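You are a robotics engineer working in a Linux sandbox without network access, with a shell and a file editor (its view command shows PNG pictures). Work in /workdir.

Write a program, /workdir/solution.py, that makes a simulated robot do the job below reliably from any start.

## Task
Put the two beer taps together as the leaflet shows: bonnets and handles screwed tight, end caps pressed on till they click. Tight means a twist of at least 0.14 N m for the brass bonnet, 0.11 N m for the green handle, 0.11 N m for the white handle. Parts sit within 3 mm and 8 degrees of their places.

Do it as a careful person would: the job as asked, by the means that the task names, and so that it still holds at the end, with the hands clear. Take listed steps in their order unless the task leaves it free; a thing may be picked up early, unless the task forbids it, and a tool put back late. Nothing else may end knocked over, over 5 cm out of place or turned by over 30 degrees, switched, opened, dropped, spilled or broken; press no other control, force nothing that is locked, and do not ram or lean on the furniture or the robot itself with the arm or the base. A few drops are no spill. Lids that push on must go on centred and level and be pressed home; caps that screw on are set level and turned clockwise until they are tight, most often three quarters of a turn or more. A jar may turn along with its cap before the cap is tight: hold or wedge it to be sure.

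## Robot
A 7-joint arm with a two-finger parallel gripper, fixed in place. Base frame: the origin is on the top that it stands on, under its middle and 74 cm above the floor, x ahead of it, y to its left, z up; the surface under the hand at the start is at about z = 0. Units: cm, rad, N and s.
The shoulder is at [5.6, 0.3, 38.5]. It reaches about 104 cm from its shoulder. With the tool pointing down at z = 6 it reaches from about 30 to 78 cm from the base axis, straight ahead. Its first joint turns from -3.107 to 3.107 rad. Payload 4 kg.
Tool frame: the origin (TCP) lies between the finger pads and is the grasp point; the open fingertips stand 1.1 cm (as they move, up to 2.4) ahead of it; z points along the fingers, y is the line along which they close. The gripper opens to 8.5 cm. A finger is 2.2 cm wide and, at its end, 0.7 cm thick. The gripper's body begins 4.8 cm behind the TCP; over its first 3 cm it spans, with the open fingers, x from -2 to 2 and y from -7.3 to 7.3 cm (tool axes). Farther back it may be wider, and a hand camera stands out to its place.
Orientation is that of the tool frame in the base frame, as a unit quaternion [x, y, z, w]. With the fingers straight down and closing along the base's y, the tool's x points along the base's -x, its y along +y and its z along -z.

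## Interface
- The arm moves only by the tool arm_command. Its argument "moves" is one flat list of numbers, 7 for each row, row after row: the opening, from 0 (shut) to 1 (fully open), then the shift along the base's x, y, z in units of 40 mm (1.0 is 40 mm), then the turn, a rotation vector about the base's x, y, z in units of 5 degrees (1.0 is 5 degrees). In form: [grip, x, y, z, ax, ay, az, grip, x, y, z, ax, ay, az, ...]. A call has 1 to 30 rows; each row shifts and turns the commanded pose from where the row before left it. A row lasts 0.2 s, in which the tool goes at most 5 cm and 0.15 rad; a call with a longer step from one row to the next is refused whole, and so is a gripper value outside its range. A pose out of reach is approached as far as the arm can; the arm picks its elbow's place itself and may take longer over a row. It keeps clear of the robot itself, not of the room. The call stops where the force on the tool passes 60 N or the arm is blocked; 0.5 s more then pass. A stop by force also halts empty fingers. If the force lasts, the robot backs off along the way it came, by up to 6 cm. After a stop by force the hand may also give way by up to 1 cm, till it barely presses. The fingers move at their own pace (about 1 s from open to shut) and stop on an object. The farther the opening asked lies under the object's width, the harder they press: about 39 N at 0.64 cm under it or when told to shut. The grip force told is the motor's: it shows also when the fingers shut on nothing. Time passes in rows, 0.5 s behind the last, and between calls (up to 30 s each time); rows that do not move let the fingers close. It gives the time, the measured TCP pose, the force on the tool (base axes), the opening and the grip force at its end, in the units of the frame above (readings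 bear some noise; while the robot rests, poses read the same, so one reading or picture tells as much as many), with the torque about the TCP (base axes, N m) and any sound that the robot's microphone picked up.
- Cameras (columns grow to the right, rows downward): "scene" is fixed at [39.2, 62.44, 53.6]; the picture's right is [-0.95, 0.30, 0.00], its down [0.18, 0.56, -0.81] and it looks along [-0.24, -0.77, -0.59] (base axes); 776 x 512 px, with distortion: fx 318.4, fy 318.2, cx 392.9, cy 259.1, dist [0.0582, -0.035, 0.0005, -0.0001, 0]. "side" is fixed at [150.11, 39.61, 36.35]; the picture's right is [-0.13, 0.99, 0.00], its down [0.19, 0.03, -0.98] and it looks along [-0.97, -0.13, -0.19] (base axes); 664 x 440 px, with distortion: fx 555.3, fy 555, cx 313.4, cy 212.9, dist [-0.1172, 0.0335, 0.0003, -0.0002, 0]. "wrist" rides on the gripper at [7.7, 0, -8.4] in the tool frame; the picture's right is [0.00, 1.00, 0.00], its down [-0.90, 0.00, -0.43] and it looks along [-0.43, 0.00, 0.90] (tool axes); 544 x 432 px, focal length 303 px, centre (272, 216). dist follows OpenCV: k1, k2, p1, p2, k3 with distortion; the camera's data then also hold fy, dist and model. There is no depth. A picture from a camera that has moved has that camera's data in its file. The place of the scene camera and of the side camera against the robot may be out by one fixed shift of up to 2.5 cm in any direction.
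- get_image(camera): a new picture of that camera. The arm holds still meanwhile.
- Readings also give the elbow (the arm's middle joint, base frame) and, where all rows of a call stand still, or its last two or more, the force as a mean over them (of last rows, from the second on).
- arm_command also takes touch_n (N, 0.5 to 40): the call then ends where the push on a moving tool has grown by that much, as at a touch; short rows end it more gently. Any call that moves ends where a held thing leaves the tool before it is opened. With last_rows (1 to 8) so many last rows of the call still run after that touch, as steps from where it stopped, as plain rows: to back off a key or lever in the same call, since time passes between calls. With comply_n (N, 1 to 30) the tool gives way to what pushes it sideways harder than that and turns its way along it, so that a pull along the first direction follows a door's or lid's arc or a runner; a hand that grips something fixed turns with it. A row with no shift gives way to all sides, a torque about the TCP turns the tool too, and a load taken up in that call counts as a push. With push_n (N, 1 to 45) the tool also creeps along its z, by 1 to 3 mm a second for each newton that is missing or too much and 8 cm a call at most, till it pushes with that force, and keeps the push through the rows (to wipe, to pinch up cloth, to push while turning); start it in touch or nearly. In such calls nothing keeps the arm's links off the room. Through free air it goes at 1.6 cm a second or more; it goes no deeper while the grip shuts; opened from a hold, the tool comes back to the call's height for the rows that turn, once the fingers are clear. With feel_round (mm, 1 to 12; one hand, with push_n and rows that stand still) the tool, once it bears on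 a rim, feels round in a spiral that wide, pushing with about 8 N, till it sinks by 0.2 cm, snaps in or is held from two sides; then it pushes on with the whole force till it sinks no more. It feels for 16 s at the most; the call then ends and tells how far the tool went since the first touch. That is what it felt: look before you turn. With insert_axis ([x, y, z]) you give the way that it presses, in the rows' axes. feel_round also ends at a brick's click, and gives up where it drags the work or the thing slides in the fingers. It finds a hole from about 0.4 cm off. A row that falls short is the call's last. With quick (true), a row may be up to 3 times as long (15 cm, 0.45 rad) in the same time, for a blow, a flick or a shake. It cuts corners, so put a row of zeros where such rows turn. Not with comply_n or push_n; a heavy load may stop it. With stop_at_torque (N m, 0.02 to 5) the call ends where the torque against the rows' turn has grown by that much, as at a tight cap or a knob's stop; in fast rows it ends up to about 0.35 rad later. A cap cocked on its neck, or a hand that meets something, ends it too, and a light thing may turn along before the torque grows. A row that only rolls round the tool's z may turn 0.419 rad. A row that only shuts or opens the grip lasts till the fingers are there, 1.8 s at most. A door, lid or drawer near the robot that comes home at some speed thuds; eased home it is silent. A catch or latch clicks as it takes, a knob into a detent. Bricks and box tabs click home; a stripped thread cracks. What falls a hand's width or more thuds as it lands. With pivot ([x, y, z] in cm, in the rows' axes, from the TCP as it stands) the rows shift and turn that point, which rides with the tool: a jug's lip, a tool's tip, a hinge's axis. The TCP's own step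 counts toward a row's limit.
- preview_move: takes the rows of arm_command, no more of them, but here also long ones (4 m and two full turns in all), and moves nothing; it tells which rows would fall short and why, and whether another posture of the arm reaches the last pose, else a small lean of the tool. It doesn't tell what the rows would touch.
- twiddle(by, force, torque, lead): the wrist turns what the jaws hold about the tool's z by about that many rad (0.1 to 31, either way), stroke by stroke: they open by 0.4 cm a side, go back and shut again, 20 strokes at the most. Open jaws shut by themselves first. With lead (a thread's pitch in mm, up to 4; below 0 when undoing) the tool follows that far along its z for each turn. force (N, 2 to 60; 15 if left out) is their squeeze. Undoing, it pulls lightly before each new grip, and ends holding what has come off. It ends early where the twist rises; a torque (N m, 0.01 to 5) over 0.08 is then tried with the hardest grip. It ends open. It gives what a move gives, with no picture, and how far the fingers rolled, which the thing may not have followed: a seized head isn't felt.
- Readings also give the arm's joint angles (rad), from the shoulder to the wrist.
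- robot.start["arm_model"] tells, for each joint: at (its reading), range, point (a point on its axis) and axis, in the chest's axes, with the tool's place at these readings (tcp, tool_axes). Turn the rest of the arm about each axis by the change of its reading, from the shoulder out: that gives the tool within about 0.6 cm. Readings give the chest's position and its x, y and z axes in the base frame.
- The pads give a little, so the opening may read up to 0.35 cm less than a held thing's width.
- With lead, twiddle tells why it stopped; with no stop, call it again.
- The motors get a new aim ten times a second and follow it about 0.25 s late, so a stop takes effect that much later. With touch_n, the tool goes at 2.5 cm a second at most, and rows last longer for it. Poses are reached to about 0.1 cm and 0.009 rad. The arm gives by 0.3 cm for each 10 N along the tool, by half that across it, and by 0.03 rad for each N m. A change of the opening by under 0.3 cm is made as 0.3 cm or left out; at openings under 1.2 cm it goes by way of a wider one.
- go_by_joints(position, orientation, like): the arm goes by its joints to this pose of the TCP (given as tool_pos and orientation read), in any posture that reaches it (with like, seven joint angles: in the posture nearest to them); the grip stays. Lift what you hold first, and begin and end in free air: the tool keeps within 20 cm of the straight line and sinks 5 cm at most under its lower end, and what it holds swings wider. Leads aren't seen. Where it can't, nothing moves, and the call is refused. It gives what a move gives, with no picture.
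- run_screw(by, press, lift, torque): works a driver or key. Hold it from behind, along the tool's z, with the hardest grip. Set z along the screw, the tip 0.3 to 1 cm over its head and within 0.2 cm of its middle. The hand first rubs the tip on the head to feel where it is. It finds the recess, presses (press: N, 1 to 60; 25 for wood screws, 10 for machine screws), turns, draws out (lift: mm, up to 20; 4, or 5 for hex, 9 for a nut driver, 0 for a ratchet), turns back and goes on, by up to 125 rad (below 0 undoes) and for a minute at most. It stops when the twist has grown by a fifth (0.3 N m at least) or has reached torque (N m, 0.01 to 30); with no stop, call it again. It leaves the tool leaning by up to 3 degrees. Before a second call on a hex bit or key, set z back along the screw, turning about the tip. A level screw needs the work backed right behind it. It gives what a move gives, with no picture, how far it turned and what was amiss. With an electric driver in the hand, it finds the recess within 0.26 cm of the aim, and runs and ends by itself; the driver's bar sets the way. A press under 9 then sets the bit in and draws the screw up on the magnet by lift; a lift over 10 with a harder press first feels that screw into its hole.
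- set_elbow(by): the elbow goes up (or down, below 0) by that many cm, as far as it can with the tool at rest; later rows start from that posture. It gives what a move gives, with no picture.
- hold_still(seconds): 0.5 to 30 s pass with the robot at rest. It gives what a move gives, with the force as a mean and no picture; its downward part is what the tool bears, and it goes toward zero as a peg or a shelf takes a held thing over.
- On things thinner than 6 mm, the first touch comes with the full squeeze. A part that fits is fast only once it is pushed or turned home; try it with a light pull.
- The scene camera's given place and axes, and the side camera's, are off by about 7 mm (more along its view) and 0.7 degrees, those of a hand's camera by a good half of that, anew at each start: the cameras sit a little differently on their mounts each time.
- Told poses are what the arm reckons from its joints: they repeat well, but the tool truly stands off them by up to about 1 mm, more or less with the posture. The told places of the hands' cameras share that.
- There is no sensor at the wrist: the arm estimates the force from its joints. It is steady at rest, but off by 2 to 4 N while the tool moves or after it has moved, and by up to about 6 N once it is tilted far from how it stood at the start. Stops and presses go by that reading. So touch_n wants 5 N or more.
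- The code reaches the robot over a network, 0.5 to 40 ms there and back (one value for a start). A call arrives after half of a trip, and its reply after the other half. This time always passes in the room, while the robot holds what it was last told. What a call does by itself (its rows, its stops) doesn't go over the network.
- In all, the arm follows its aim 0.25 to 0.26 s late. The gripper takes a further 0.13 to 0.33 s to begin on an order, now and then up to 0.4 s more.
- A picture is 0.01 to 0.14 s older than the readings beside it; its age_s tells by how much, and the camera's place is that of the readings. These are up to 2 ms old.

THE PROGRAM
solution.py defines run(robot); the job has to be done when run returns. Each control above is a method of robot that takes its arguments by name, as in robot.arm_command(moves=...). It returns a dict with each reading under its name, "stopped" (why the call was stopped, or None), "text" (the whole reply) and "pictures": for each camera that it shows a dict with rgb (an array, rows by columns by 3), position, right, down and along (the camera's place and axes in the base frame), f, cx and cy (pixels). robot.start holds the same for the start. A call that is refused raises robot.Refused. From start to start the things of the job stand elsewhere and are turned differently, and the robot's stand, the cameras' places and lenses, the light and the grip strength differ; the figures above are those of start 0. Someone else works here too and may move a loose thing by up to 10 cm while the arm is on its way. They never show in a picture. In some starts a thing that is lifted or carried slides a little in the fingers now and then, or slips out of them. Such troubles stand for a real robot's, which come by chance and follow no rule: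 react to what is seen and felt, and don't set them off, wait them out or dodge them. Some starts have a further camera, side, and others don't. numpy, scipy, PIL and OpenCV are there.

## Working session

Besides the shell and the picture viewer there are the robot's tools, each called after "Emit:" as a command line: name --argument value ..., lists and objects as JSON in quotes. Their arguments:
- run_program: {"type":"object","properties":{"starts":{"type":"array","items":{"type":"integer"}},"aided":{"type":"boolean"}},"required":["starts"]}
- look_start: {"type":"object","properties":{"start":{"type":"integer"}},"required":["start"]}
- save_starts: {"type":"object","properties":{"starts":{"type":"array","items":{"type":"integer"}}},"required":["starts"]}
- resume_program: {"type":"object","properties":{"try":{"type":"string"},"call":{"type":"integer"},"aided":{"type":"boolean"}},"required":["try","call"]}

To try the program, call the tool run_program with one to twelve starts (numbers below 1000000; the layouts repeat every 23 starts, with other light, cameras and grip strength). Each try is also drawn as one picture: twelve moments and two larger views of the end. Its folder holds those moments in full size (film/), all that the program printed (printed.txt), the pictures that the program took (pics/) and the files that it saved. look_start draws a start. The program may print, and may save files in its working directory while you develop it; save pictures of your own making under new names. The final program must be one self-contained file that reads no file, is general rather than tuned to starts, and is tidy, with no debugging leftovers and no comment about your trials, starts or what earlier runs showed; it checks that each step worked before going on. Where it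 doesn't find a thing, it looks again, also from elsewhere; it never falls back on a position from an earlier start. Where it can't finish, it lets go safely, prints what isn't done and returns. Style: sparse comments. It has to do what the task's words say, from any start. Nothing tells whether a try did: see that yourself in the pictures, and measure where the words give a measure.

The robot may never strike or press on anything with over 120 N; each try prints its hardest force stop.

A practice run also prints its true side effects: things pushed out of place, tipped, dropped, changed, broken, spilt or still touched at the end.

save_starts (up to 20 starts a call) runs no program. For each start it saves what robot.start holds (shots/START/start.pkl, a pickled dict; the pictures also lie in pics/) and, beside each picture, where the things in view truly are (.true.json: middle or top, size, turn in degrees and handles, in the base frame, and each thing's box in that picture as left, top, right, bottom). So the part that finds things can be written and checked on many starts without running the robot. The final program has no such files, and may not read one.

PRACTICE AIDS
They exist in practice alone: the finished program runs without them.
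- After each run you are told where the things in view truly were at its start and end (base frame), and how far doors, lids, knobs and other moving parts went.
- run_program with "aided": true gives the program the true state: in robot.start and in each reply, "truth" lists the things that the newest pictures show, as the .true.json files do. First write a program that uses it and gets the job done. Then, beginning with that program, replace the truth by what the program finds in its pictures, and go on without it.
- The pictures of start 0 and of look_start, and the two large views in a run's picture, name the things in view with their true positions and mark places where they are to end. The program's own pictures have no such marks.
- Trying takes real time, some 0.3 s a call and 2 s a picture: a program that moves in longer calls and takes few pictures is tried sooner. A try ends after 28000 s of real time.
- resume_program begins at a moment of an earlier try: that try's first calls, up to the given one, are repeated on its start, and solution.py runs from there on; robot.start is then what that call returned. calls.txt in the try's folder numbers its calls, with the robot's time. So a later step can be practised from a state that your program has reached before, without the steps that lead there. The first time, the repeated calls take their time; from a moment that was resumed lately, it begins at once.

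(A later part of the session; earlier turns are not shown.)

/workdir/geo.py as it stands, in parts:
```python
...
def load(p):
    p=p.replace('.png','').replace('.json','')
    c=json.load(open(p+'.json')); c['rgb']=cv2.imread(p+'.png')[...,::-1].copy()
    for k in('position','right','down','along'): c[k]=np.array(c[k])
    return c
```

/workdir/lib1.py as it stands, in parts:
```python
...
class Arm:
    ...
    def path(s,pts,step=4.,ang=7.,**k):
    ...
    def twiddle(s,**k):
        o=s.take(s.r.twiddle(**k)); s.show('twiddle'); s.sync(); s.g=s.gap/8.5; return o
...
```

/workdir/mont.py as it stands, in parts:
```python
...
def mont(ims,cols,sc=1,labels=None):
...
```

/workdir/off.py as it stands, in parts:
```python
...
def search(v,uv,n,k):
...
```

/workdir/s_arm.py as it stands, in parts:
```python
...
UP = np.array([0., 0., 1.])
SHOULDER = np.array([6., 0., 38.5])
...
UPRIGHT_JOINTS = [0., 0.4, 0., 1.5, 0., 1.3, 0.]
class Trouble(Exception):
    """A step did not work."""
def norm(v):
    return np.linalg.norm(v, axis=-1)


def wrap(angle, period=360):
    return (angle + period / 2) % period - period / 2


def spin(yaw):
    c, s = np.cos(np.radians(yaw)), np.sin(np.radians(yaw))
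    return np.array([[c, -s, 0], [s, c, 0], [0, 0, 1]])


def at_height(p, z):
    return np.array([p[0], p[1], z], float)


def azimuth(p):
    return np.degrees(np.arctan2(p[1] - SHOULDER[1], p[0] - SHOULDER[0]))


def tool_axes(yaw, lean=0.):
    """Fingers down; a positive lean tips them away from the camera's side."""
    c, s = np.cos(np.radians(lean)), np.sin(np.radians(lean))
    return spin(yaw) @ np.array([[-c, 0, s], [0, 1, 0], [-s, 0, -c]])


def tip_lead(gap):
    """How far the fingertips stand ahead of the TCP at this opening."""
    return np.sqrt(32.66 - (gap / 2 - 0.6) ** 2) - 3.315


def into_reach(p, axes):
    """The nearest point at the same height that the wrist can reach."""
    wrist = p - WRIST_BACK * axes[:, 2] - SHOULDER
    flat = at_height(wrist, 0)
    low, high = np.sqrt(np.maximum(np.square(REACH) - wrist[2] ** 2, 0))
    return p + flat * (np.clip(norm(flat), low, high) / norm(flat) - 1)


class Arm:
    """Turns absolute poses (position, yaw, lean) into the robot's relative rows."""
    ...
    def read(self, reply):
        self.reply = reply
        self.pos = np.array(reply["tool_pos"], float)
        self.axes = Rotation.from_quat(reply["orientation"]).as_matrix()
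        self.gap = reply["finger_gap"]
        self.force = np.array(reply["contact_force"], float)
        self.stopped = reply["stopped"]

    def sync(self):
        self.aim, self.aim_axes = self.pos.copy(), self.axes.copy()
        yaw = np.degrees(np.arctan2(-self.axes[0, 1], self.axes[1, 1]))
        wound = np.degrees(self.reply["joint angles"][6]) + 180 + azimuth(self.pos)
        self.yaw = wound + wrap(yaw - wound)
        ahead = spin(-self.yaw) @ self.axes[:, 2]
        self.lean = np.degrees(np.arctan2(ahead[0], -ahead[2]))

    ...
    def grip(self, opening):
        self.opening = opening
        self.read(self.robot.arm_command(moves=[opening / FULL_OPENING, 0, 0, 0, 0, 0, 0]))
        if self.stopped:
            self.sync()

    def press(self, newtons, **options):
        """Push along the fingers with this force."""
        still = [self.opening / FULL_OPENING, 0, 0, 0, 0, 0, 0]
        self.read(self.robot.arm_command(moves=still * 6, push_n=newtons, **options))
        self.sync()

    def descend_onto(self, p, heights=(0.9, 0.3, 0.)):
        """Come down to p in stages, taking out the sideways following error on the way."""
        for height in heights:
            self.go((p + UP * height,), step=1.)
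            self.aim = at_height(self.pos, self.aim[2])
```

```bash
cd /workdir && head -42 runs/021_start0/printed.txt
```

```text
0 0 [45.99  9.03  0.  ]
    above [ 0.03 -0.03 22.71] [-0.51  1.67  1.2 ] 
    21 [ 0.09 -0.08 21.57] [-0.73  1.88 11.4 ] 
    20.4 [ 0.1  -0.07 21.1 ] [-0.    2.97 15.  ] 
    19.8 [ 0.1  -0.07 21.1 ] [-4.13  4.83 29.  ] 
    19.2 [ 0.1  -0.09 21.03] [-6.8   7.39 40.6 ] 
    18.9 [ 0.13 -0.06 20.71] [-3.74  8.53 40.2 ] 
1 1 [45.96  9.01  0.  ]
    above [-0.09 -0.01 22.7 ] [ 0.03 -0.71  1.6 ] 
    on [ 0.09 -0.08 21.58] [-1.3  -0.98 12.9 ] 
    90 [ 0.04  0.01 21.4 ] [ 0.63 -1.39  1.1 ] 
    back [ 0.03 -0.08 21.43] [ 2.07 -1.88 -1.1 ] 
    20.4 [ 0.07 -0.06 20.99] [-3.04  1.41 12.  ] 
    19.8 [ 0.06 -0.07 20.98] [-5.    3.87 24.3 ] 
    19.2 [ 0.07 -0.02 20.94] [-6.31  4.65 36.1 ] 
2 2 [45.95  8.98  0.  ]
    above [ 0.01 -0.02 22.66] [-0.68  0.89  1.5 ] 
    on [ 0.02 -0.02 21.57] [-4.54  6.01 30.  ] 
    -40 [ 0.01 -0.04 21.25] [-5.96  4.6  23.7 ] 
    40 [ 0.05 -0.01 20.71] [-1.72  1.97 11.3 ] 
3 3 [45.97  8.97  0.  ]
    above [-0.01  0.03 22.68] [-1.25 -0.48  2.5 ] 
    on [ 0.08 -0.09 21.1 ] [-2.61  2.78 19.1 ] 
    -3 [-0.02 -0.05 21.08] [ 0.49  3.07 20.8 ] 
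    3 [ 0.18 -0.05 21.04] [-0.51  1.67 15.7 ] 
    0 [ 0.07 -0.04 21.05] [-1.09  2.07 15.  ] 
4 0 [45.94  8.99  0.  ]
    above [-0.06  0.02 22.79] [-0.26  1.05  0.7 ] 
    21 [ 0.1  -0.08 21.59] [ 0.34  0.23 12.5 ] 
    20.4 [ 0.1  -0.07 21.12] [ 0.4   2.07 14.7 ] 
    19.8 [ 0.1  -0.07 21.11] [-3.24  4.02 29.3 ] 
    19.2 [ 0.15 -0.09 20.7 ] [-3.19  6.01 32.2 ] 
5 1 [45.92  8.94  0.  ]
    above [-0.04 -0.05 22.73] [-0.05  0.99  0.7 ] 
    on [ 0.08 -0.01 21.58] [-0.26  2.39 13.9 ] 
    90 [-0.03  0.07 21.43] [-1.84  2.89  0.7 ] 
    back [-0.02 -0.   21.4 ] [-0.08  0.21  0.9 ] 
    20.4 [-0.01 -0.01 21.39] [-3.3   3.81 20.7 ] 
    19.8 [ 0.01 -0.02 21.33] [-5.09  5.7  31.2 ] 
    19.2 [ 0.06 -0.03 20.64] [-5.15  4.14 29.9 ] 
6 2 [45.92  8.93  0.  ]
    above [ 0.06 -0.02 22.69] [-0.71  0.11  2.2 ] 
```

```bash
cd /workdir && df -h . | tail -1 && cat > aided.py <<'E'
import pickle
np.set_printoptions(precision=2,suppress=True,linewidth=200)
class Frame:
    def __init__(s,x,y,yaw): s.o=np.array([x,y,0.]); s.yaw=yaw
    def __call__(s,*L): return s.o+spin(s.yaw)@np.array(L,float)
    def local(s,p): return spin(-s.yaw)@(np.array(p)-s.o)
SLOTS={'seal':[(-7.5,-10),(-2.5,-10)],'ring':[(2.5,-10),(7.5,-10)],'bonnet':[(-5,2),(5,2)],'collar':[(-7.5,-4.5),(-2.5,-4.5)],'handle':[(5,9),(-5,9)],'cap':[(2.5,-4.5),(7.5,-4.5)]}
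NAMES={'seal':['rubber seal']*2,'ring':['friction ring']*2,'bonnet':['brass bonnet']*2,'collar':['steel collar']*2,'handle':['green handle','white handle'],'cap':['orange end cap','blue end cap']}
SPEC={'seal':(1.8,.8,.15,17.7),'ring':(1.8,.8,.15,18.5),'bonnet':(3,2.8,.9,17.5),'collar':(1.9,1.4,.3,19.8),'handle':(2.9,8.2,5.4,21.65),'cap':(3,1.85,.2,28.7)}
class Job:
    def __init__(s,robot):
        s.r=robot; s.a=Arm(robot); s.meta=[]; s.sky=22.4; s.known={}; s.hang=2.4
    def look(s,tag):
        o=s.r.get_image(camera='wrist'); a=s.a; s.truth=o['truth']
        s.meta.append(dict(tag=tag,pos=a.pos,axes=a.axes,gap=a.gap,truth=o['truth'],cam={k:v for k,v in o['pictures']['wrist'].items() if k!='rgb'}))
        for t in s.truth:
            if t['name'] in('tap tower','tap parts board','drip tray board','orange t-shirt','tap leaflet') and t.get('centre'):
                k=s.known.get(t['name'])
                if k and norm(np.array(k['centre'])-t['centre'])>.25: print('!! MOVED',tag,t['name'],k['centre'],k['yaw'],t['centre'],t['yaw'])
            s.known[t['name']]=t
    def thing(s,name,near):
        c=[t for t in s.truth if t['name']==name]
        return min(c,key=lambda t:norm(np.array(t['centre'])-near)) if c else None
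    def frame(s,name): t=s.known[name]; return Frame(*t['centre'][:2],t['yaw'])
    def log(s,*t): a=s.a; print(int(a.reply['clock']),*t,'gap',a.gap,'F',a.force,'el %.0f q7 %.1f'%(a.reply['elbow'][2],a.reply['joint angles'][6]),(a.stopped or '')[:50],a.reply.get('heard') or '')
    def go(s,*p,**k):
        ok=s.a.go(*p,**k)
        if (not ok and 'touch_n' not in k) or s.a.reply.get('heard'): s.log('!! GO',s.a.pos,s.a.reply['text'].split('chest axes')[1][54:300].replace('\n',' '))
        return ok
    def travel(s,p,yaw,lean=0):
        a=s.a; z=s.sky+1.5+s.hang
        return s.go((at_height(a.aim,max(z,a.aim[2])),),(at_height(p,max(z,p[2])),yaw,lean),(p,))
    def polar(s,r,az,z): return at_height(SHOULDER,z)+spin(az)[:,0]*r
    def survey(s):
        a=s.a; a.go((at_height(a.aim,40),))
        p=s.polar(36,-20,40); j=list(UPRIGHT_JOINTS); j[0]=np.radians(-20)
        try: a.read(s.r.go_by_joints(position=list(p),orientation=list(Rotation.from_matrix(tool_axes(160)).as_quat()),like=j)); a.sync()
        except s.r.Refused as e: print('!! refused',e)
        print(a.reply['joint angles'],a.pos,a.yaw)
        for r,az in((36,-20),(48,10),(58,32)):
            s.go((s.polar(r,az,40),az+180,0)); s.look('survey')
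        T=s.frame('tap tower')
        for rel in (310,225,135,50):
            p=T(0,-2,32); s.go((p,azimuth(p)+rel,0)); s.look('calib')
    def feel(s):
        a=s.a; T=s.T=s.frame('tap tower'); s.stems=[]; a.opening=2.4
        for x,ys in((-5,(90,180)),(5,(180,90))):
            S=T(x,-.5,0); S0=S
            s.travel(S+UP*26,T.yaw+ys[0])
            for dy in ys:
                s.go((S+UP*22,T.yaw+dy,0)); a.grip(.2); u=spin(T.yaw+dy)[:,1]; S=S+u*((a.pos-S)@u); g=a.gap; a.grip(2.4)
            s.stems.append(S); print('stem',S,S-S0,g)
        d=s.stems[1]-s.stems[0]; print('span',norm(d),np.degrees(np.arctan2(d[1],d[0])),T.yaw)
    def held(s,tag,name):
        a=s.a; s.look(tag); t=s.thing(name,a.pos)
        if t is None: s.log('!! unseen',tag); return
        rel=a.axes.T@(np.array(t['centre'])-a.pos); r=np.r_[rel,t['tilt']-abs(a.lean-s.lean0)]
        if tag.startswith('lift'): s.rel0=r
        if norm((r-s.rel0)[:3])>.2 or abs(r[3])>2 or a.gap<s.gap0-.1: s.log('!! SLID',tag,s.rel0,r,t['centre'],t['yaw'],t['tilt'])
        return t
    def tray(s,name):
        a=s.a; t=s.known[name]; P=Frame(*t['centre'][:2],wrap(t['yaw']-45,180)+45); pan=name=='drip pan'
        s.hang=4; a.opening=8.5
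        s.travel(P(0,0,18)+spin(P.yaw)[:,1]*-4,P.yaw+90,10); s.look('pre '+name); t2=s.known[name]
        if t2['centre']!=t['centre']: print('!! MOVED',name,t['centre'],t['yaw'],t2['centre'],t2['yaw'])
        t=t2; P=Frame(*t['centre'][:2],wrap(t['yaw']-45,180)+45)
        dy,lean,y,z,gap,op=(180,0,-4.13,.9,.27,2.) if pan else (90,15,-3.32,1.,2.2,3.6)
        a.opening=op; s.lean0=lean; tcp=lambda p,yaw:p-tool_axes(yaw,lean)[:,2]*tip_lead(gap)
        p=tcp(P(0,y,t['foot_top_z'][0]+z),P.yaw+dy)
        s.go((p+UP*6,P.yaw+dy,lean)); s.look('hover '+name)
        t2=s.known[name]
        if t2['centre']!=t['centre']: print('!! MOVED2',name,t['centre'],t['yaw'],t2['centre'],t2['yaw'])
        a.descend_onto(p); a.grip(max(0,gap-.8)); s.gap0=a.gap; s.go((a.aim+UP*5,),step=2); s.held('lift '+name,name)
        T=s.frame('tap tower'); q=tcp(T(0,-5.75+y,(1.2 if pan else 2.9)+z),T.yaw+dy)
        s.go((q+spin(T.yaw)@[0,-6,4.2],T.yaw+dy),(q+UP*2,)); s.held('over '+name,name)
        a.descend_onto(q+UP*.8,(.5,0)); s.go((q-UP*.5,),step=.3,touch_n=6); h=a.pos[2]-q[2]; a.grip(op-.3); s.go((a.aim+UP*3,),(a.aim+spin(T.yaw)@[0,-6,8],)); a.grip(8.5)
        s.go((T(0,-14,18),T.yaw+90,10)); s.look('done '+name); t=s.known[name]; s.log(name,'%.2f'%h,T.local(t['centre']),t['yaw']-T.yaw,t['tilt'])
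    def part(s,kind,i):
        a=s.a; B=s.frame('tap parts board'); name=NAMES[kind][i]; dia,ht,up,seat=SPEC[kind]
        P=B(*SLOTS[kind][i],1); a.opening=dia+1.4; s.hang=2.4
        for tr in range(3):
            yaw=135 if kind=='bonnet' else azimuth(P)+180; lean=0
            while norm(into_reach(q:=P+UP*up-tool_axes(yaw,lean)[:,2]*tip_lead(dia),tool_axes(yaw,lean))-q)>0 and lean>-25 and kind!='bonnet': lean-=1
            p=P+UP*(up+.02*-lean)-tool_axes(yaw,lean)[:,2]*tip_lead(dia)
            (s.travel if tr==0 else lambda *x:s.go(x))(p+UP*7,yaw,lean); s.look(f'pre {kind}{i}')
            t=s.thing(name,P)
            if t is None: raise Trouble('unseen '+name)
            Q=at_height(t['centre'],t['foot_top_z'][0])
            if norm(Q-P)<.3: break
            print('!! MOVED',name,P,Q,t['tilt']); P=Q
        s.lean0=lean; a.descend_onto(p); a.grip(dia-.7); s.gap0=a.gap; rel=a.axes.T@(P-a.pos); s.hang=max(2.4,a.pos[2]-1)
        s.go((a.aim+UP*5,),step=2); s.held(f'lift {kind}{i}',name)
        S=s.stems[i]; yt=s.T.yaw+180; top=29.4 if kind=='cap' else 22.4
        A=lambda yaw:-(tool_axes(yaw,lean)@rel)
        s.travel(S+UP*(top+2)+A(yt),yt,lean); s.held(f'over {kind}{i}',name)
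        if a.gap<s.gap0-.3:
            for c in('scene','side'):
                try: o=s.r.get_image(camera=c); print([(t['name'],t['centre'],t['tilt']) for t in o['truth'] if t['name']==name])
                except s.r.Refused: pass
            raise Trouble('dropped '+name)
        a.descend_onto(S+UP*(top+.2)+A(yt)); off=A(yt)[2]; bottom=lambda:a.pos[2]-off; n=0; yaw=yt
        if kind=='seal':
            while bottom()>20.6 and n<14:
                yaw=yt+(25 if n%2 else -25); e=at_height(a.pos-S-A(a.yaw),0); n+=1
                a.aim=a.aim+e*.6
                s.go((at_height(S+A(yaw),a.pos[2]-1.0-.05*n),yaw),step=.3)
            s.go((S+UP*(seat-1)+A(yaw),),step=.5)
        else:
            s.go((S+UP*(seat-.6)+A(yt),),step=.3,touch_n=7); b0=bottom()
            if kind=='cap' or bottom()>seat+.3:
                a.press(30 if kind=='cap' else 10,feel_round=2); s.log('  feel from %.2f'%b0,a.pos-S-A(yt))
        b=bottom()
        if kind in('bonnet','handle'):
            tot=0
            for k in range(3):
                a.read(s.r.twiddle(by=28,force=20,torque=.25 if kind=='bonnet' else .19,lead=1.25)); a.sync(); a.opening=a.gap; tot+=a.reply['fingers rolled']
                if a.stopped: break
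            n=tot
        else: a.grip(dia+1.2)
        s.sky=max(s.sky,{'handle':29.4,'cap':30.6}.get(kind,0)); s.hang=2.4; s.log(kind,i,'lean',lean,'b %.2f %.2f'%(b,bottom()),'n',n)
        s.go((at_height(a.aim,s.sky+4),),(S+UP*(s.sky+4),yt,0)); s.look(f'done {kind}{i}'); t=s.thing(name,S+UP*seat)
        print('    ->',t and (np.array(t['centre'])-S,t['tilt']))
def run(robot):
    j=Job(robot)
    try:
        j.survey(); j.tray('drip pan'); j.tray('drip grid'); j.feel()
        for kind in SPEC:
            for i in (0,1): j.part(kind,i)
    except Trouble as e: print('!! TROUBLE',e)
    finally: pickle.dump(j.meta,open('meta.pkl','wb'))
    print('\n'*1+'.'*1500)
E
cat s_arm.py aided.py > solution.py
```

```text
/dev/vda        252G  1.7G   80G   3% /
```

Emit:
run_program --starts '[1]' --aided true

```text
start 1: the program ran to its end; ended at 796 s after 287 calls; force stops 0; side effects: none; picture: runs/022_start1/film.png
truly, at the start (base frame, cm): tap tower middle [51.9, 10.3, 11.2], turned 42.0 degrees; drip pan middle [31.4, -14.6, 2.1], turned 48.0 degrees; drip grid middle [22.1, -6.2, 3.1], turned 48.0 degrees; rubber seal middle [67.5, 18.1, 1.4], turned 45.0 degrees; friction ring middle [74.6, 25.1, 1.4], turned 45.0 degrees; steel collar middle [63.6, 21.9, 1.7], turned 45.0 degrees; rubber seal middle [71.1, 21.6, 1.4], turned 45.0 degrees; friction ring middle [78.1, 28.7, 1.4], turned 45.0 degrees; steel collar middle [67.2, 25.5, 1.7], turned 45.0 degrees; brass bonnet middle [60.8, 28.3, 2.4], turned 45.0 degrees; green handle middle [62.9, 40.3, 5.1], turned 45.0 degrees; orange end cap middle [70.7, 29.0, 1.9], turned 45.0 degrees; brass bonnet middle [67.9, 35.4, 2.4], turned 45.0 degrees; white handle middle [55.8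, 33.3, 5.1], turned 45.0 degrees; blue end cap middle [74.2, 32.6, 1.9], turned 45.0 degrees; left curtain middle [14.2, 59.9, 43.4], slid to 64.46 (shut 0.0, open 80.6)
truly, at the end (base frame, cm): tap tower middle [51.9, 10.3, 11.2], turned 42.0 degrees; drip pan middle [31.7, -14.8, 2.1], turned 48.0 degrees; drip grid middle [56.0, 5.7, 2.1], turned 42.0 degrees; steel collar middle [48.5, 6.7, 20.5], turned 76.0 degrees; steel collar middle [56.0, 13.2, 20.5], turned 79.0 degrees; brass bonnet middle [48.5, 6.6, 18.4], turned 136.0 degrees; green handle middle [48.5, 6.6, 25.3], turned 53.0 degrees; orange end cap middle [33.7, -27.6, 1.5], turned -118.0 degrees; brass bonnet middle [56.0, 13.3, 18.4], turned 132.0 degrees; white handle middle [56.0, 13.3, 25.3], turned 54.0 degrees; blue end cap middle [74.2, 32.5, 1.9], turned 51.0 degrees; tap parts board middle [65.7, 30.4, 1.1], turned 45.0 degrees
truly, parts that move: left curtain slides from 0 (shut) to 806 (open) mm: 644.6 at the start, 644.6 to 644.6 on the way, 644.6 at the end
7 2.  ] [49.4, 7.3, 31.7] 69.0 2 gap 2.95 F [-1.6  0.2  0.7] el 78 q7 0.5  
779   feel from 29.22 [ 0.64  0.56 22.37] gap 3.01 F [-0.2 -2.9  1.6] el 74 q7 0.5 stopped in row 6: it sank and bears again, or is h 
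780 cap 0 lean 0 b 22.37 22.37 n 0 gap 4.25 F [ 0.  -2.9  0.6] el 74 q7 0.5  
    -> (array([-14.77, -34.26,   1.5 ]), 86)
792 !! GO [73.89 32.38  8.66] stopped in row 3: the held thing left the tool; the commanded pose is now the measured one gap 2.32 F [-0.8  0.7 -1.5] el 48 q7 -0.0 stopped in row 3: the held thing left the tool; th 
792 !! SLID lift cap1 [-0.49  0.02  6.75 -0.07] [-0.49  0.02  6.75 -0.07] [74.2, 32.5, 1.9] 51.0 0 gap 2.32 F [-0.8  0.7 -1.5] el 48 q7 -0.0 stopped in row 3: the held thing left the tool; th 
795 !! SLID over cap1 [-0.49  0.02  6.75 -0.07] [22.5  -2.01 35.33  0.  ] [74.2, 32.5, 1.9] 51.0 0 gap 2.32 F [ 0.1 -0.5  1.1] el 76 q7 0.5  
[('blue end cap', [74.2, 32.5, 1.9], 0)]
[('blue end cap', [74.2, 32.5, 1.9], 0)]
!! TROUBLE dropped blue end cap

............................................................................................................................................................................................................................................................................................................................................................................................................................................................................................................................................................................................................................................................................................................................................................................................................................................................................................................................................................................................................................................................................................................................................................................................................................................................................................................................................................................................................................................................................................................................................................
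```

```bash
cd /workdir && cut -c1-210 runs/022_start1/printed.txt | grep -v '^\.\.\.'
```

```text
[-0.557, 0.152, -0.239, 1.717, 0.037, 1.278, -0.035] [ 39.84 -12.28  40.03] 160.18986101846355
39 !! GO [ 34.45 -17.34   9.35] stopped in row 3: the held thing left the tool; the commanded pose is now the measured one gap 0.0 F [-1.7 -1.7  0. ] el 71 q7 0.7 stopped in row 3: the held thing left the tool;
39 !! SLID lift drip pan [ 0.04 -3.74  7.25 -0.1 ] [ 0.04 -3.74  7.25 -0.1 ] [31.7, -14.8, 2.1] 48.0 0 gap 0.0 F [-1.7 -1.7  0. ] el 71 q7 0.7 stopped in row 3: the held thing left the tool; th 
42 !! SLID over drip pan [ 0.04 -3.74  7.25 -0.1 ] [-31.72  -4.81   4.41  -0.1 ] [31.7, -14.8, 2.1] 48.0 0 gap 0.0 F [-0.9  1.2  0.3] el 62 q7 0.4  
53 drip pan -0.49 [-31.81  -5.14   2.1 ] 6.0 0 gap 8.51 F [-1.2 -0.6 -0.5] el 65 q7 -0.7  
75 drip grid -0.62 [ 0.04 -6.09  2.1 ] 0.0 0 gap 8.51 F [-2.2 -1.4  0.3] el 65 q7 -0.7  
stem [48.47  6.66  0.  ] [-0.05  0.08  0.  ] 0.79
stem [55.95 13.29  0.  ] [-0.    0.02  0.  ] 0.79
span 9.99316712712187 41.53553985155656 42.0
122 seal 0 lean 0 b 17.64 17.63 n 4 gap 3.04 F [-0.8 -1.2  1.8] el 74 q7 0.7  
    -> (array([ 0.13, -0.06, 18.3 ]), 1)
148 seal 1 lean 0 b 17.62 17.62 n 4 gap 3.04 F [-2.8 -2.3 -0.9] el 70 q7 0.6  
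    -> (array([ 0.05,  0.01, 18.2 ]), 1)
173   feel from 21.08 [-0.   -0.02 18.68] gap 1.76 F [-3.4 -0.5  1.3] el 75 q7 0.4 stopped in row 6: it sank and bears again, or is h 
174 ring 0 lean -3 b 18.68 18.67 n 0 gap 3.01 F [-3.1 -0.3  0.7] el 75 q7 0.4  
    -> (array([ 0.03, -0.06, 19.1 ]), 0)
195 ring 1 lean -11 b 18.63 18.62 n 0 gap 3.01 F [-1.6 -0.6  0.8] el 73 q7 0.4  
    -> (array([ 0.05,  0.01, 19.  ]), 0)
310 bonnet 0 lean 0 b 17.49 17.00 n 18.588 gap 4.48 F [-2.2 -2.9  0.7] el 74 q7 -1.2 the twist at the wrist rose to the torque asked fo 
    -> (array([ 0.03, -0.06, 18.4 ]), 0)
339   feel from 18.72 [ 0.06  0.05 17.38] gap 3.01 F [-0.9  0.4  1.2] el 71 q7 0.4 stopped in row 6: it sank and bears again, or is h 
433 bonnet 1 lean 0 b 17.38 16.99 n 18.658 gap 4.48 F [-2.1  2.   1.6] el 70 q7 -1.7 the twist at the wrist rose to the torque asked fo 
    -> (array([ 0.05,  0.01, 18.4 ]), 0)
472   feel from 21.00 [-0.04 -0.05 19.46] gap 1.8 F [-1.6  0.   9. ] el 75 q7 0.5  
473 collar 0 lean 0 b 19.46 19.45 n 0 gap 3.17 F [-0.3 -1.1  0.2] el 75 q7 0.5  
    -> (array([ 0.03,  0.04, 20.5 ]), 0)
502   feel from 21.09 [-0.04  0.02 19.75] gap 1.84 F [-2.3  1.2  0.6] el 71 q7 0.4 stopped in row 6: it sank and bears again, or is h 
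503 collar 1 lean 0 b 19.75 19.74 n 0 gap 3.17 F [-2.1 -0.1 -0.2] el 71 q7 0.4  
    -> (array([ 0.05,  0.01, 20.5 ]), 0)
519 !! SLID over handle0 [0.01 0.   3.76 0.  ] [-0.    0.02  4.16  0.  ] [48.5, 6.7, 28.2] 51.0 0 gap 2.84 F [-1.5  1.2  0.8] el 78 q7 0.5  
540   feel from 22.01 [ 0.01  0.03 21.93] gap 2.84 F [-1.3  0.7  6.9] el 77 q7 0.5  
632 handle 0 lean 0 b 21.93 21.63 n 18.605999999999998 gap 4.19 F [-0.7 -0.4 -0.1] el 76 q7 -1.2 the twist at the wrist rose to the torque asked fo 
    -> (array([ 0.03, -0.06, 25.3 ]), 0)
745 handle 1 lean 0 b 21.58 21.31 n 18.675 gap 4.19 F [-1.4 -1.   0.4] el 73 q7 -1.4 the twist at the wrist rose to the torque asked fo 
    -> (array([ 0.05,  0.01, 25.3 ]), 0)
764 !! SLID over cap0 [ 0.03 -0.01  1.57  0.  ] [1.06 0.04 2.17 2.  ] [49.4, 7.3, 31.7] 69.0 2 gap 2.95 F [-1.6  0.2  0.7] el 78 q7 0.5  
779   feel from 29.22 [ 0.64  0.56 22.37] gap 3.01 F [-0.2 -2.9  1.6] el 74 q7 0.5 stopped in row 6: it sank and bears again, or is h 
780 cap 0 lean 0 b 22.37 22.37 n 0 gap 4.25 F [ 0.  -2.9  0.6] el 74 q7 0.5  
    -> (array([-14.77, -34.26,   1.5 ]), 86)
792 !! GO [73.89 32.38  8.66] stopped in row 3: the held thing left the tool; the commanded pose is now the measured one gap 2.32 F [-0.8  0.7 -1.5] el 48 q7 -0.0 stopped in row 3: the held thing left the tool;
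792 !! SLID lift cap1 [-0.49  0.02  6.75 -0.07] [-0.49  0.02  6.75 -0.07] [74.2, 32.5, 1.9] 51.0 0 gap 2.32 F [-0.8  0.7 -1.5] el 48 q7 -0.0 stopped in row 3: the held thing left the tool; th 
795 !! SLID over cap1 [-0.49  0.02  6.75 -0.07] [22.5  -2.01 35.33  0.  ] [74.2, 32.5, 1.9] 51.0 0 gap 2.32 F [ 0.1 -0.5  1.1] el 76 q7 0.5  
[('blue end cap', [74.2, 32.5, 1.9], 0)]
[('blue end cap', [74.2, 32.5, 1.9], 0)]
!! TROUBLE dropped blue end cap
```

```bash
cd /workdir && ls runs/022_start1 && cat > ds.py <<'E'
import glob,pickle,cv2,numpy as np,os
def shots(run):
    d=glob.glob(f'/workdir/runs/{int(run):03d}_*')[0]
    p=[x for x in (d+'/meta.pkl',d+'/files/meta.pkl',d+'/saved/meta.pkl') if os.path.exists(x)][0]
    m=pickle.load(open(p,'rb')); f=[x for x in sorted(glob.glob(d+'/pics/*_wrist.png'),key=lambda x:int(os.path.basename(x).split('_')[0])) if '/000_' not in x]
    f=f[-len(m):] if len(f)>len(m) else f
    assert len(f)==len(m),(len(f),len(m))
    for a,b in zip(m,f): a['file']=b; a['run']=int(run)
    return m
if __name__=='__main__':
    import sys,re
    from mont import mont
    # ds.py cols scale regex runs...
    m=[s for r in sys.argv[4:] for s in shots(r) if re.search(sys.argv[3],s['tag'])]
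    cv2.imwrite('v/a.png',mont([cv2.imread(s['file']) for s in m],int(sys.argv[1]),float(sys.argv[2]),[f"{s['run']} {s['tag']}" for s in m])); print(len(m))
E
python ds.py 4 .8 'survey|calib|cap|handle0' 22
```

```text
calls.txt
film
film.png
meta.pkl
pics
printed.txt
solution.py
18
```

View /workdir/v/a.png

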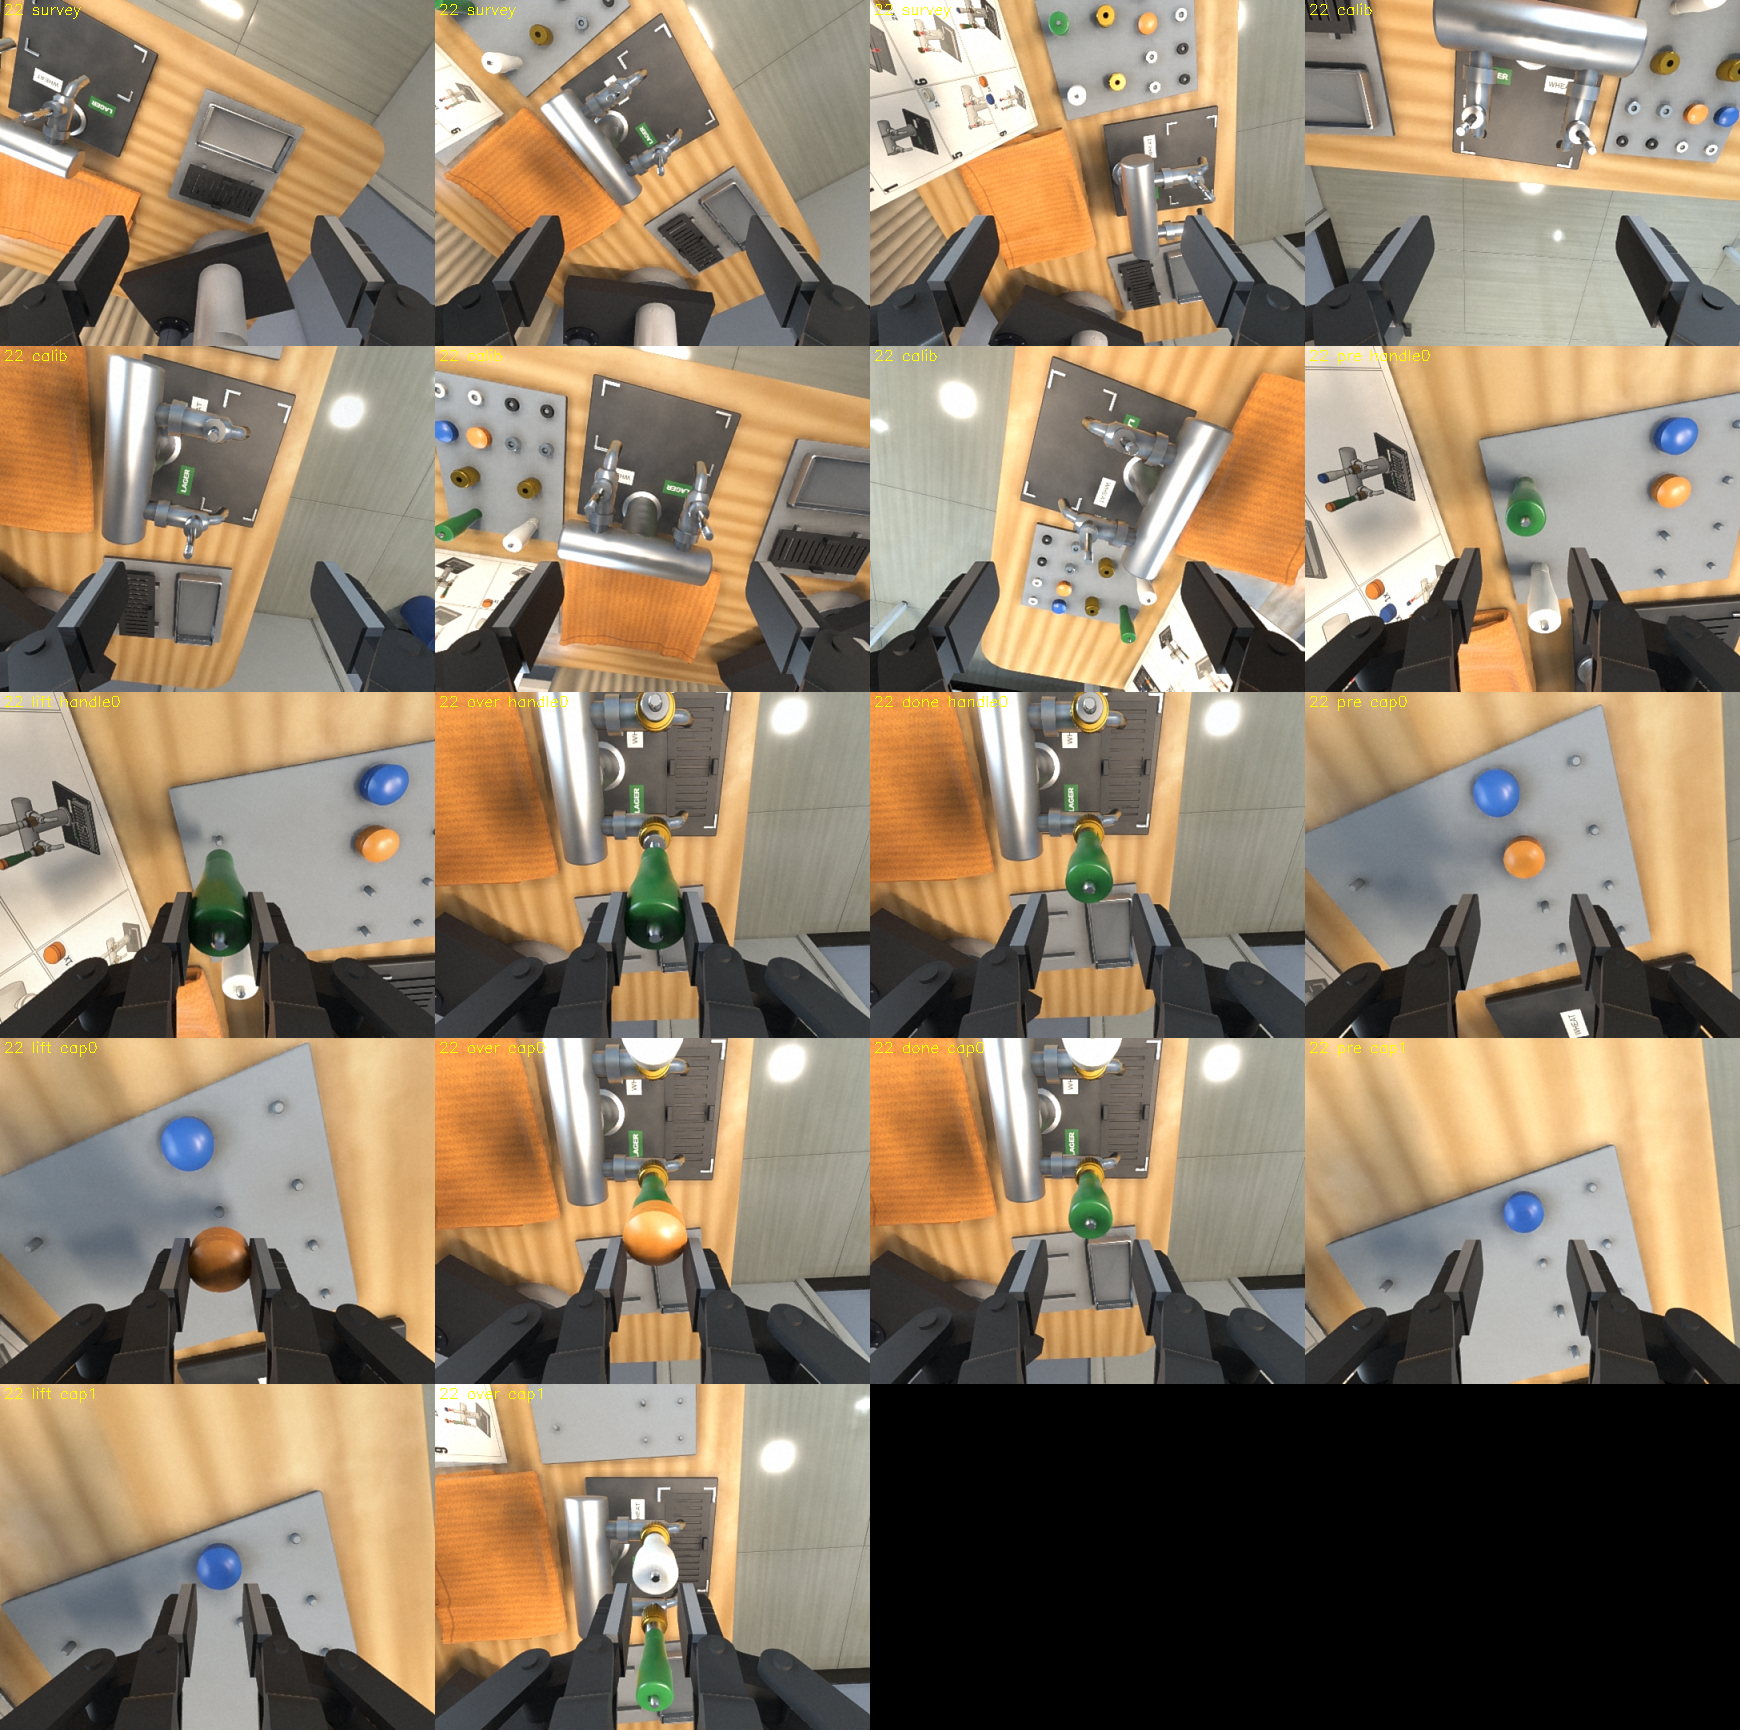

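```bash
cd /workdir && python - <<'E'
s=open('aided.py').read()
s=s.replace("import pickle\n","import pickle\nLOG=open('log.txt','w')\ndef print(*a): LOG.write(' '.join(map(str,a))+'\\n'); LOG.flush()\n")
s=s.replace("    print('\\n'*1+'.'*1500)\n","")
s=s.replace("""        p=s.polar(36,-20,40); j=""","""        p=s.polar(36,-20,40); j=""")
s=s.replace("""for r,az in((36,-20),(48,10),(58,32)):
            s.go((s.polar(r,az,40),az+180,0))""","""for r,az in((32,-20),(46,10),(60,30)):
            s.go((s.polar(r,az,40),az+180,-12))""")
s=s.replace("""s.log('!! SLID',tag,s.rel0,r,t['centre'],t['yaw'],t['tilt'])""","""print('!! SLID' if a.gap>s.gap0-.2 else '!! LOST',tag,'d',r-s.rel0,t['centre'],t['yaw'],t['tilt'],s.gap0,a.gap)""")
s=s.replace("""if tag.startswith('lift'): s.rel0=r""","""s.rel=rel""")
s=s.replace("""a.grip(max(0,gap-.8)); s.gap0=a.gap; s.go((a.aim+UP*5,),step=2); s.held('lift '+name,name)
""","""a.grip(max(0,gap-.8)); s.gap0=a.gap; s.rel0=np.r_[a.axes.T@(t['centre']-a.pos),0]; s.go((a.aim+UP*5,),step=2); s.held('lift '+name,name)
        if a.gap<s.gap0-.2: return False
""")
s=s.replace("""s.held('over '+name,name)
""","""s.held('over '+name,name)
        if a.gap<s.gap0-.2: return False
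        if norm(s.rel-s.rel0[:3])>.2: q=q-a.axes@(s.rel-s.rel0[:3])
""")
s=s.replace("""t['yaw']-T.yaw,t['tilt'])
    def part""","""t['yaw']-T.yaw,t['tilt']); return True
    def part""")
s=s.replace("""rel=a.axes.T@(P-a.pos); s.hang=max(2.4,a.pos[2]-1)
        s.go((a.aim+UP*5,),step=2); s.held(f'lift {kind}{i}',name)
""","""rel=a.axes.T@(P-a.pos); s.hang=max(2.4,a.pos[2]-1)+1; s.rel0=np.r_[a.axes.T@(P+UP*ht/2-a.pos),0]
        s.go((a.aim+UP*5,),step=2); s.held(f'lift {kind}{i}',name)
        if a.gap<s.gap0-.3: return False
""")
s=s.replace("""            raise Trouble('dropped '+name)
""","""            raise Trouble('dropped '+name)
        if norm(s.rel-s.rel0[:3])>.2: rel=rel+s.rel-s.rel0[:3]
""")
s=s.replace("""            print('!! MOVED',name,P,Q,t['tilt']); P=Q
""","""            print('!! MOVED',name,P,Q,t['tilt']); P=Q
            if 10<t['tilt']<170: raise Trouble('lying '+name)
""")
s=s.replace("""        else: a.grip(dia+1.2)
""","""        else:
            a.grip(dia+1.2)
            if kind in('seal','ring'):
                z=seat+ht+tip_lead(1.2); s.go((S+UP*(z+1.2),yt,0)); a.grip(1.2); s.go((S+UP*(z-1),),step=.3,touch_n=18); n=(n,round(a.pos[2]-z,2)); s.go((S+UP*(z+1),)); a.grip(3)
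""")
s=s.replace("""t['tilt']))
def run""","""t['tilt'])); return True
def run""")
s=s.replace("""j.survey(); j.tray('drip pan'); j.tray('drip grid'); j.feel()""","""j.survey()
        for n in('drip pan','drip grid'): any(j.tray(n) for _ in range(4))
        j.feel()""")
s=s.replace("""for i in (0,1): j.part(kind,i)""","""for i in (0,1): any(j.part(kind,i) for _ in range(4))""")
s=s.replace("""s.log('!! GO',s.a.pos,s.a.reply['text'].split('chest axes')[1][54:300].replace('\\n',' '))""","""print('!! GO',s.a.pos,s.a.reply['text'].split('chest axes')[1][54:200].replace('\\n',' '))""")
open('aided.py','w').write(s)
E
cat s_arm.py aided.py > solution.py
```

```text
(no output)
```

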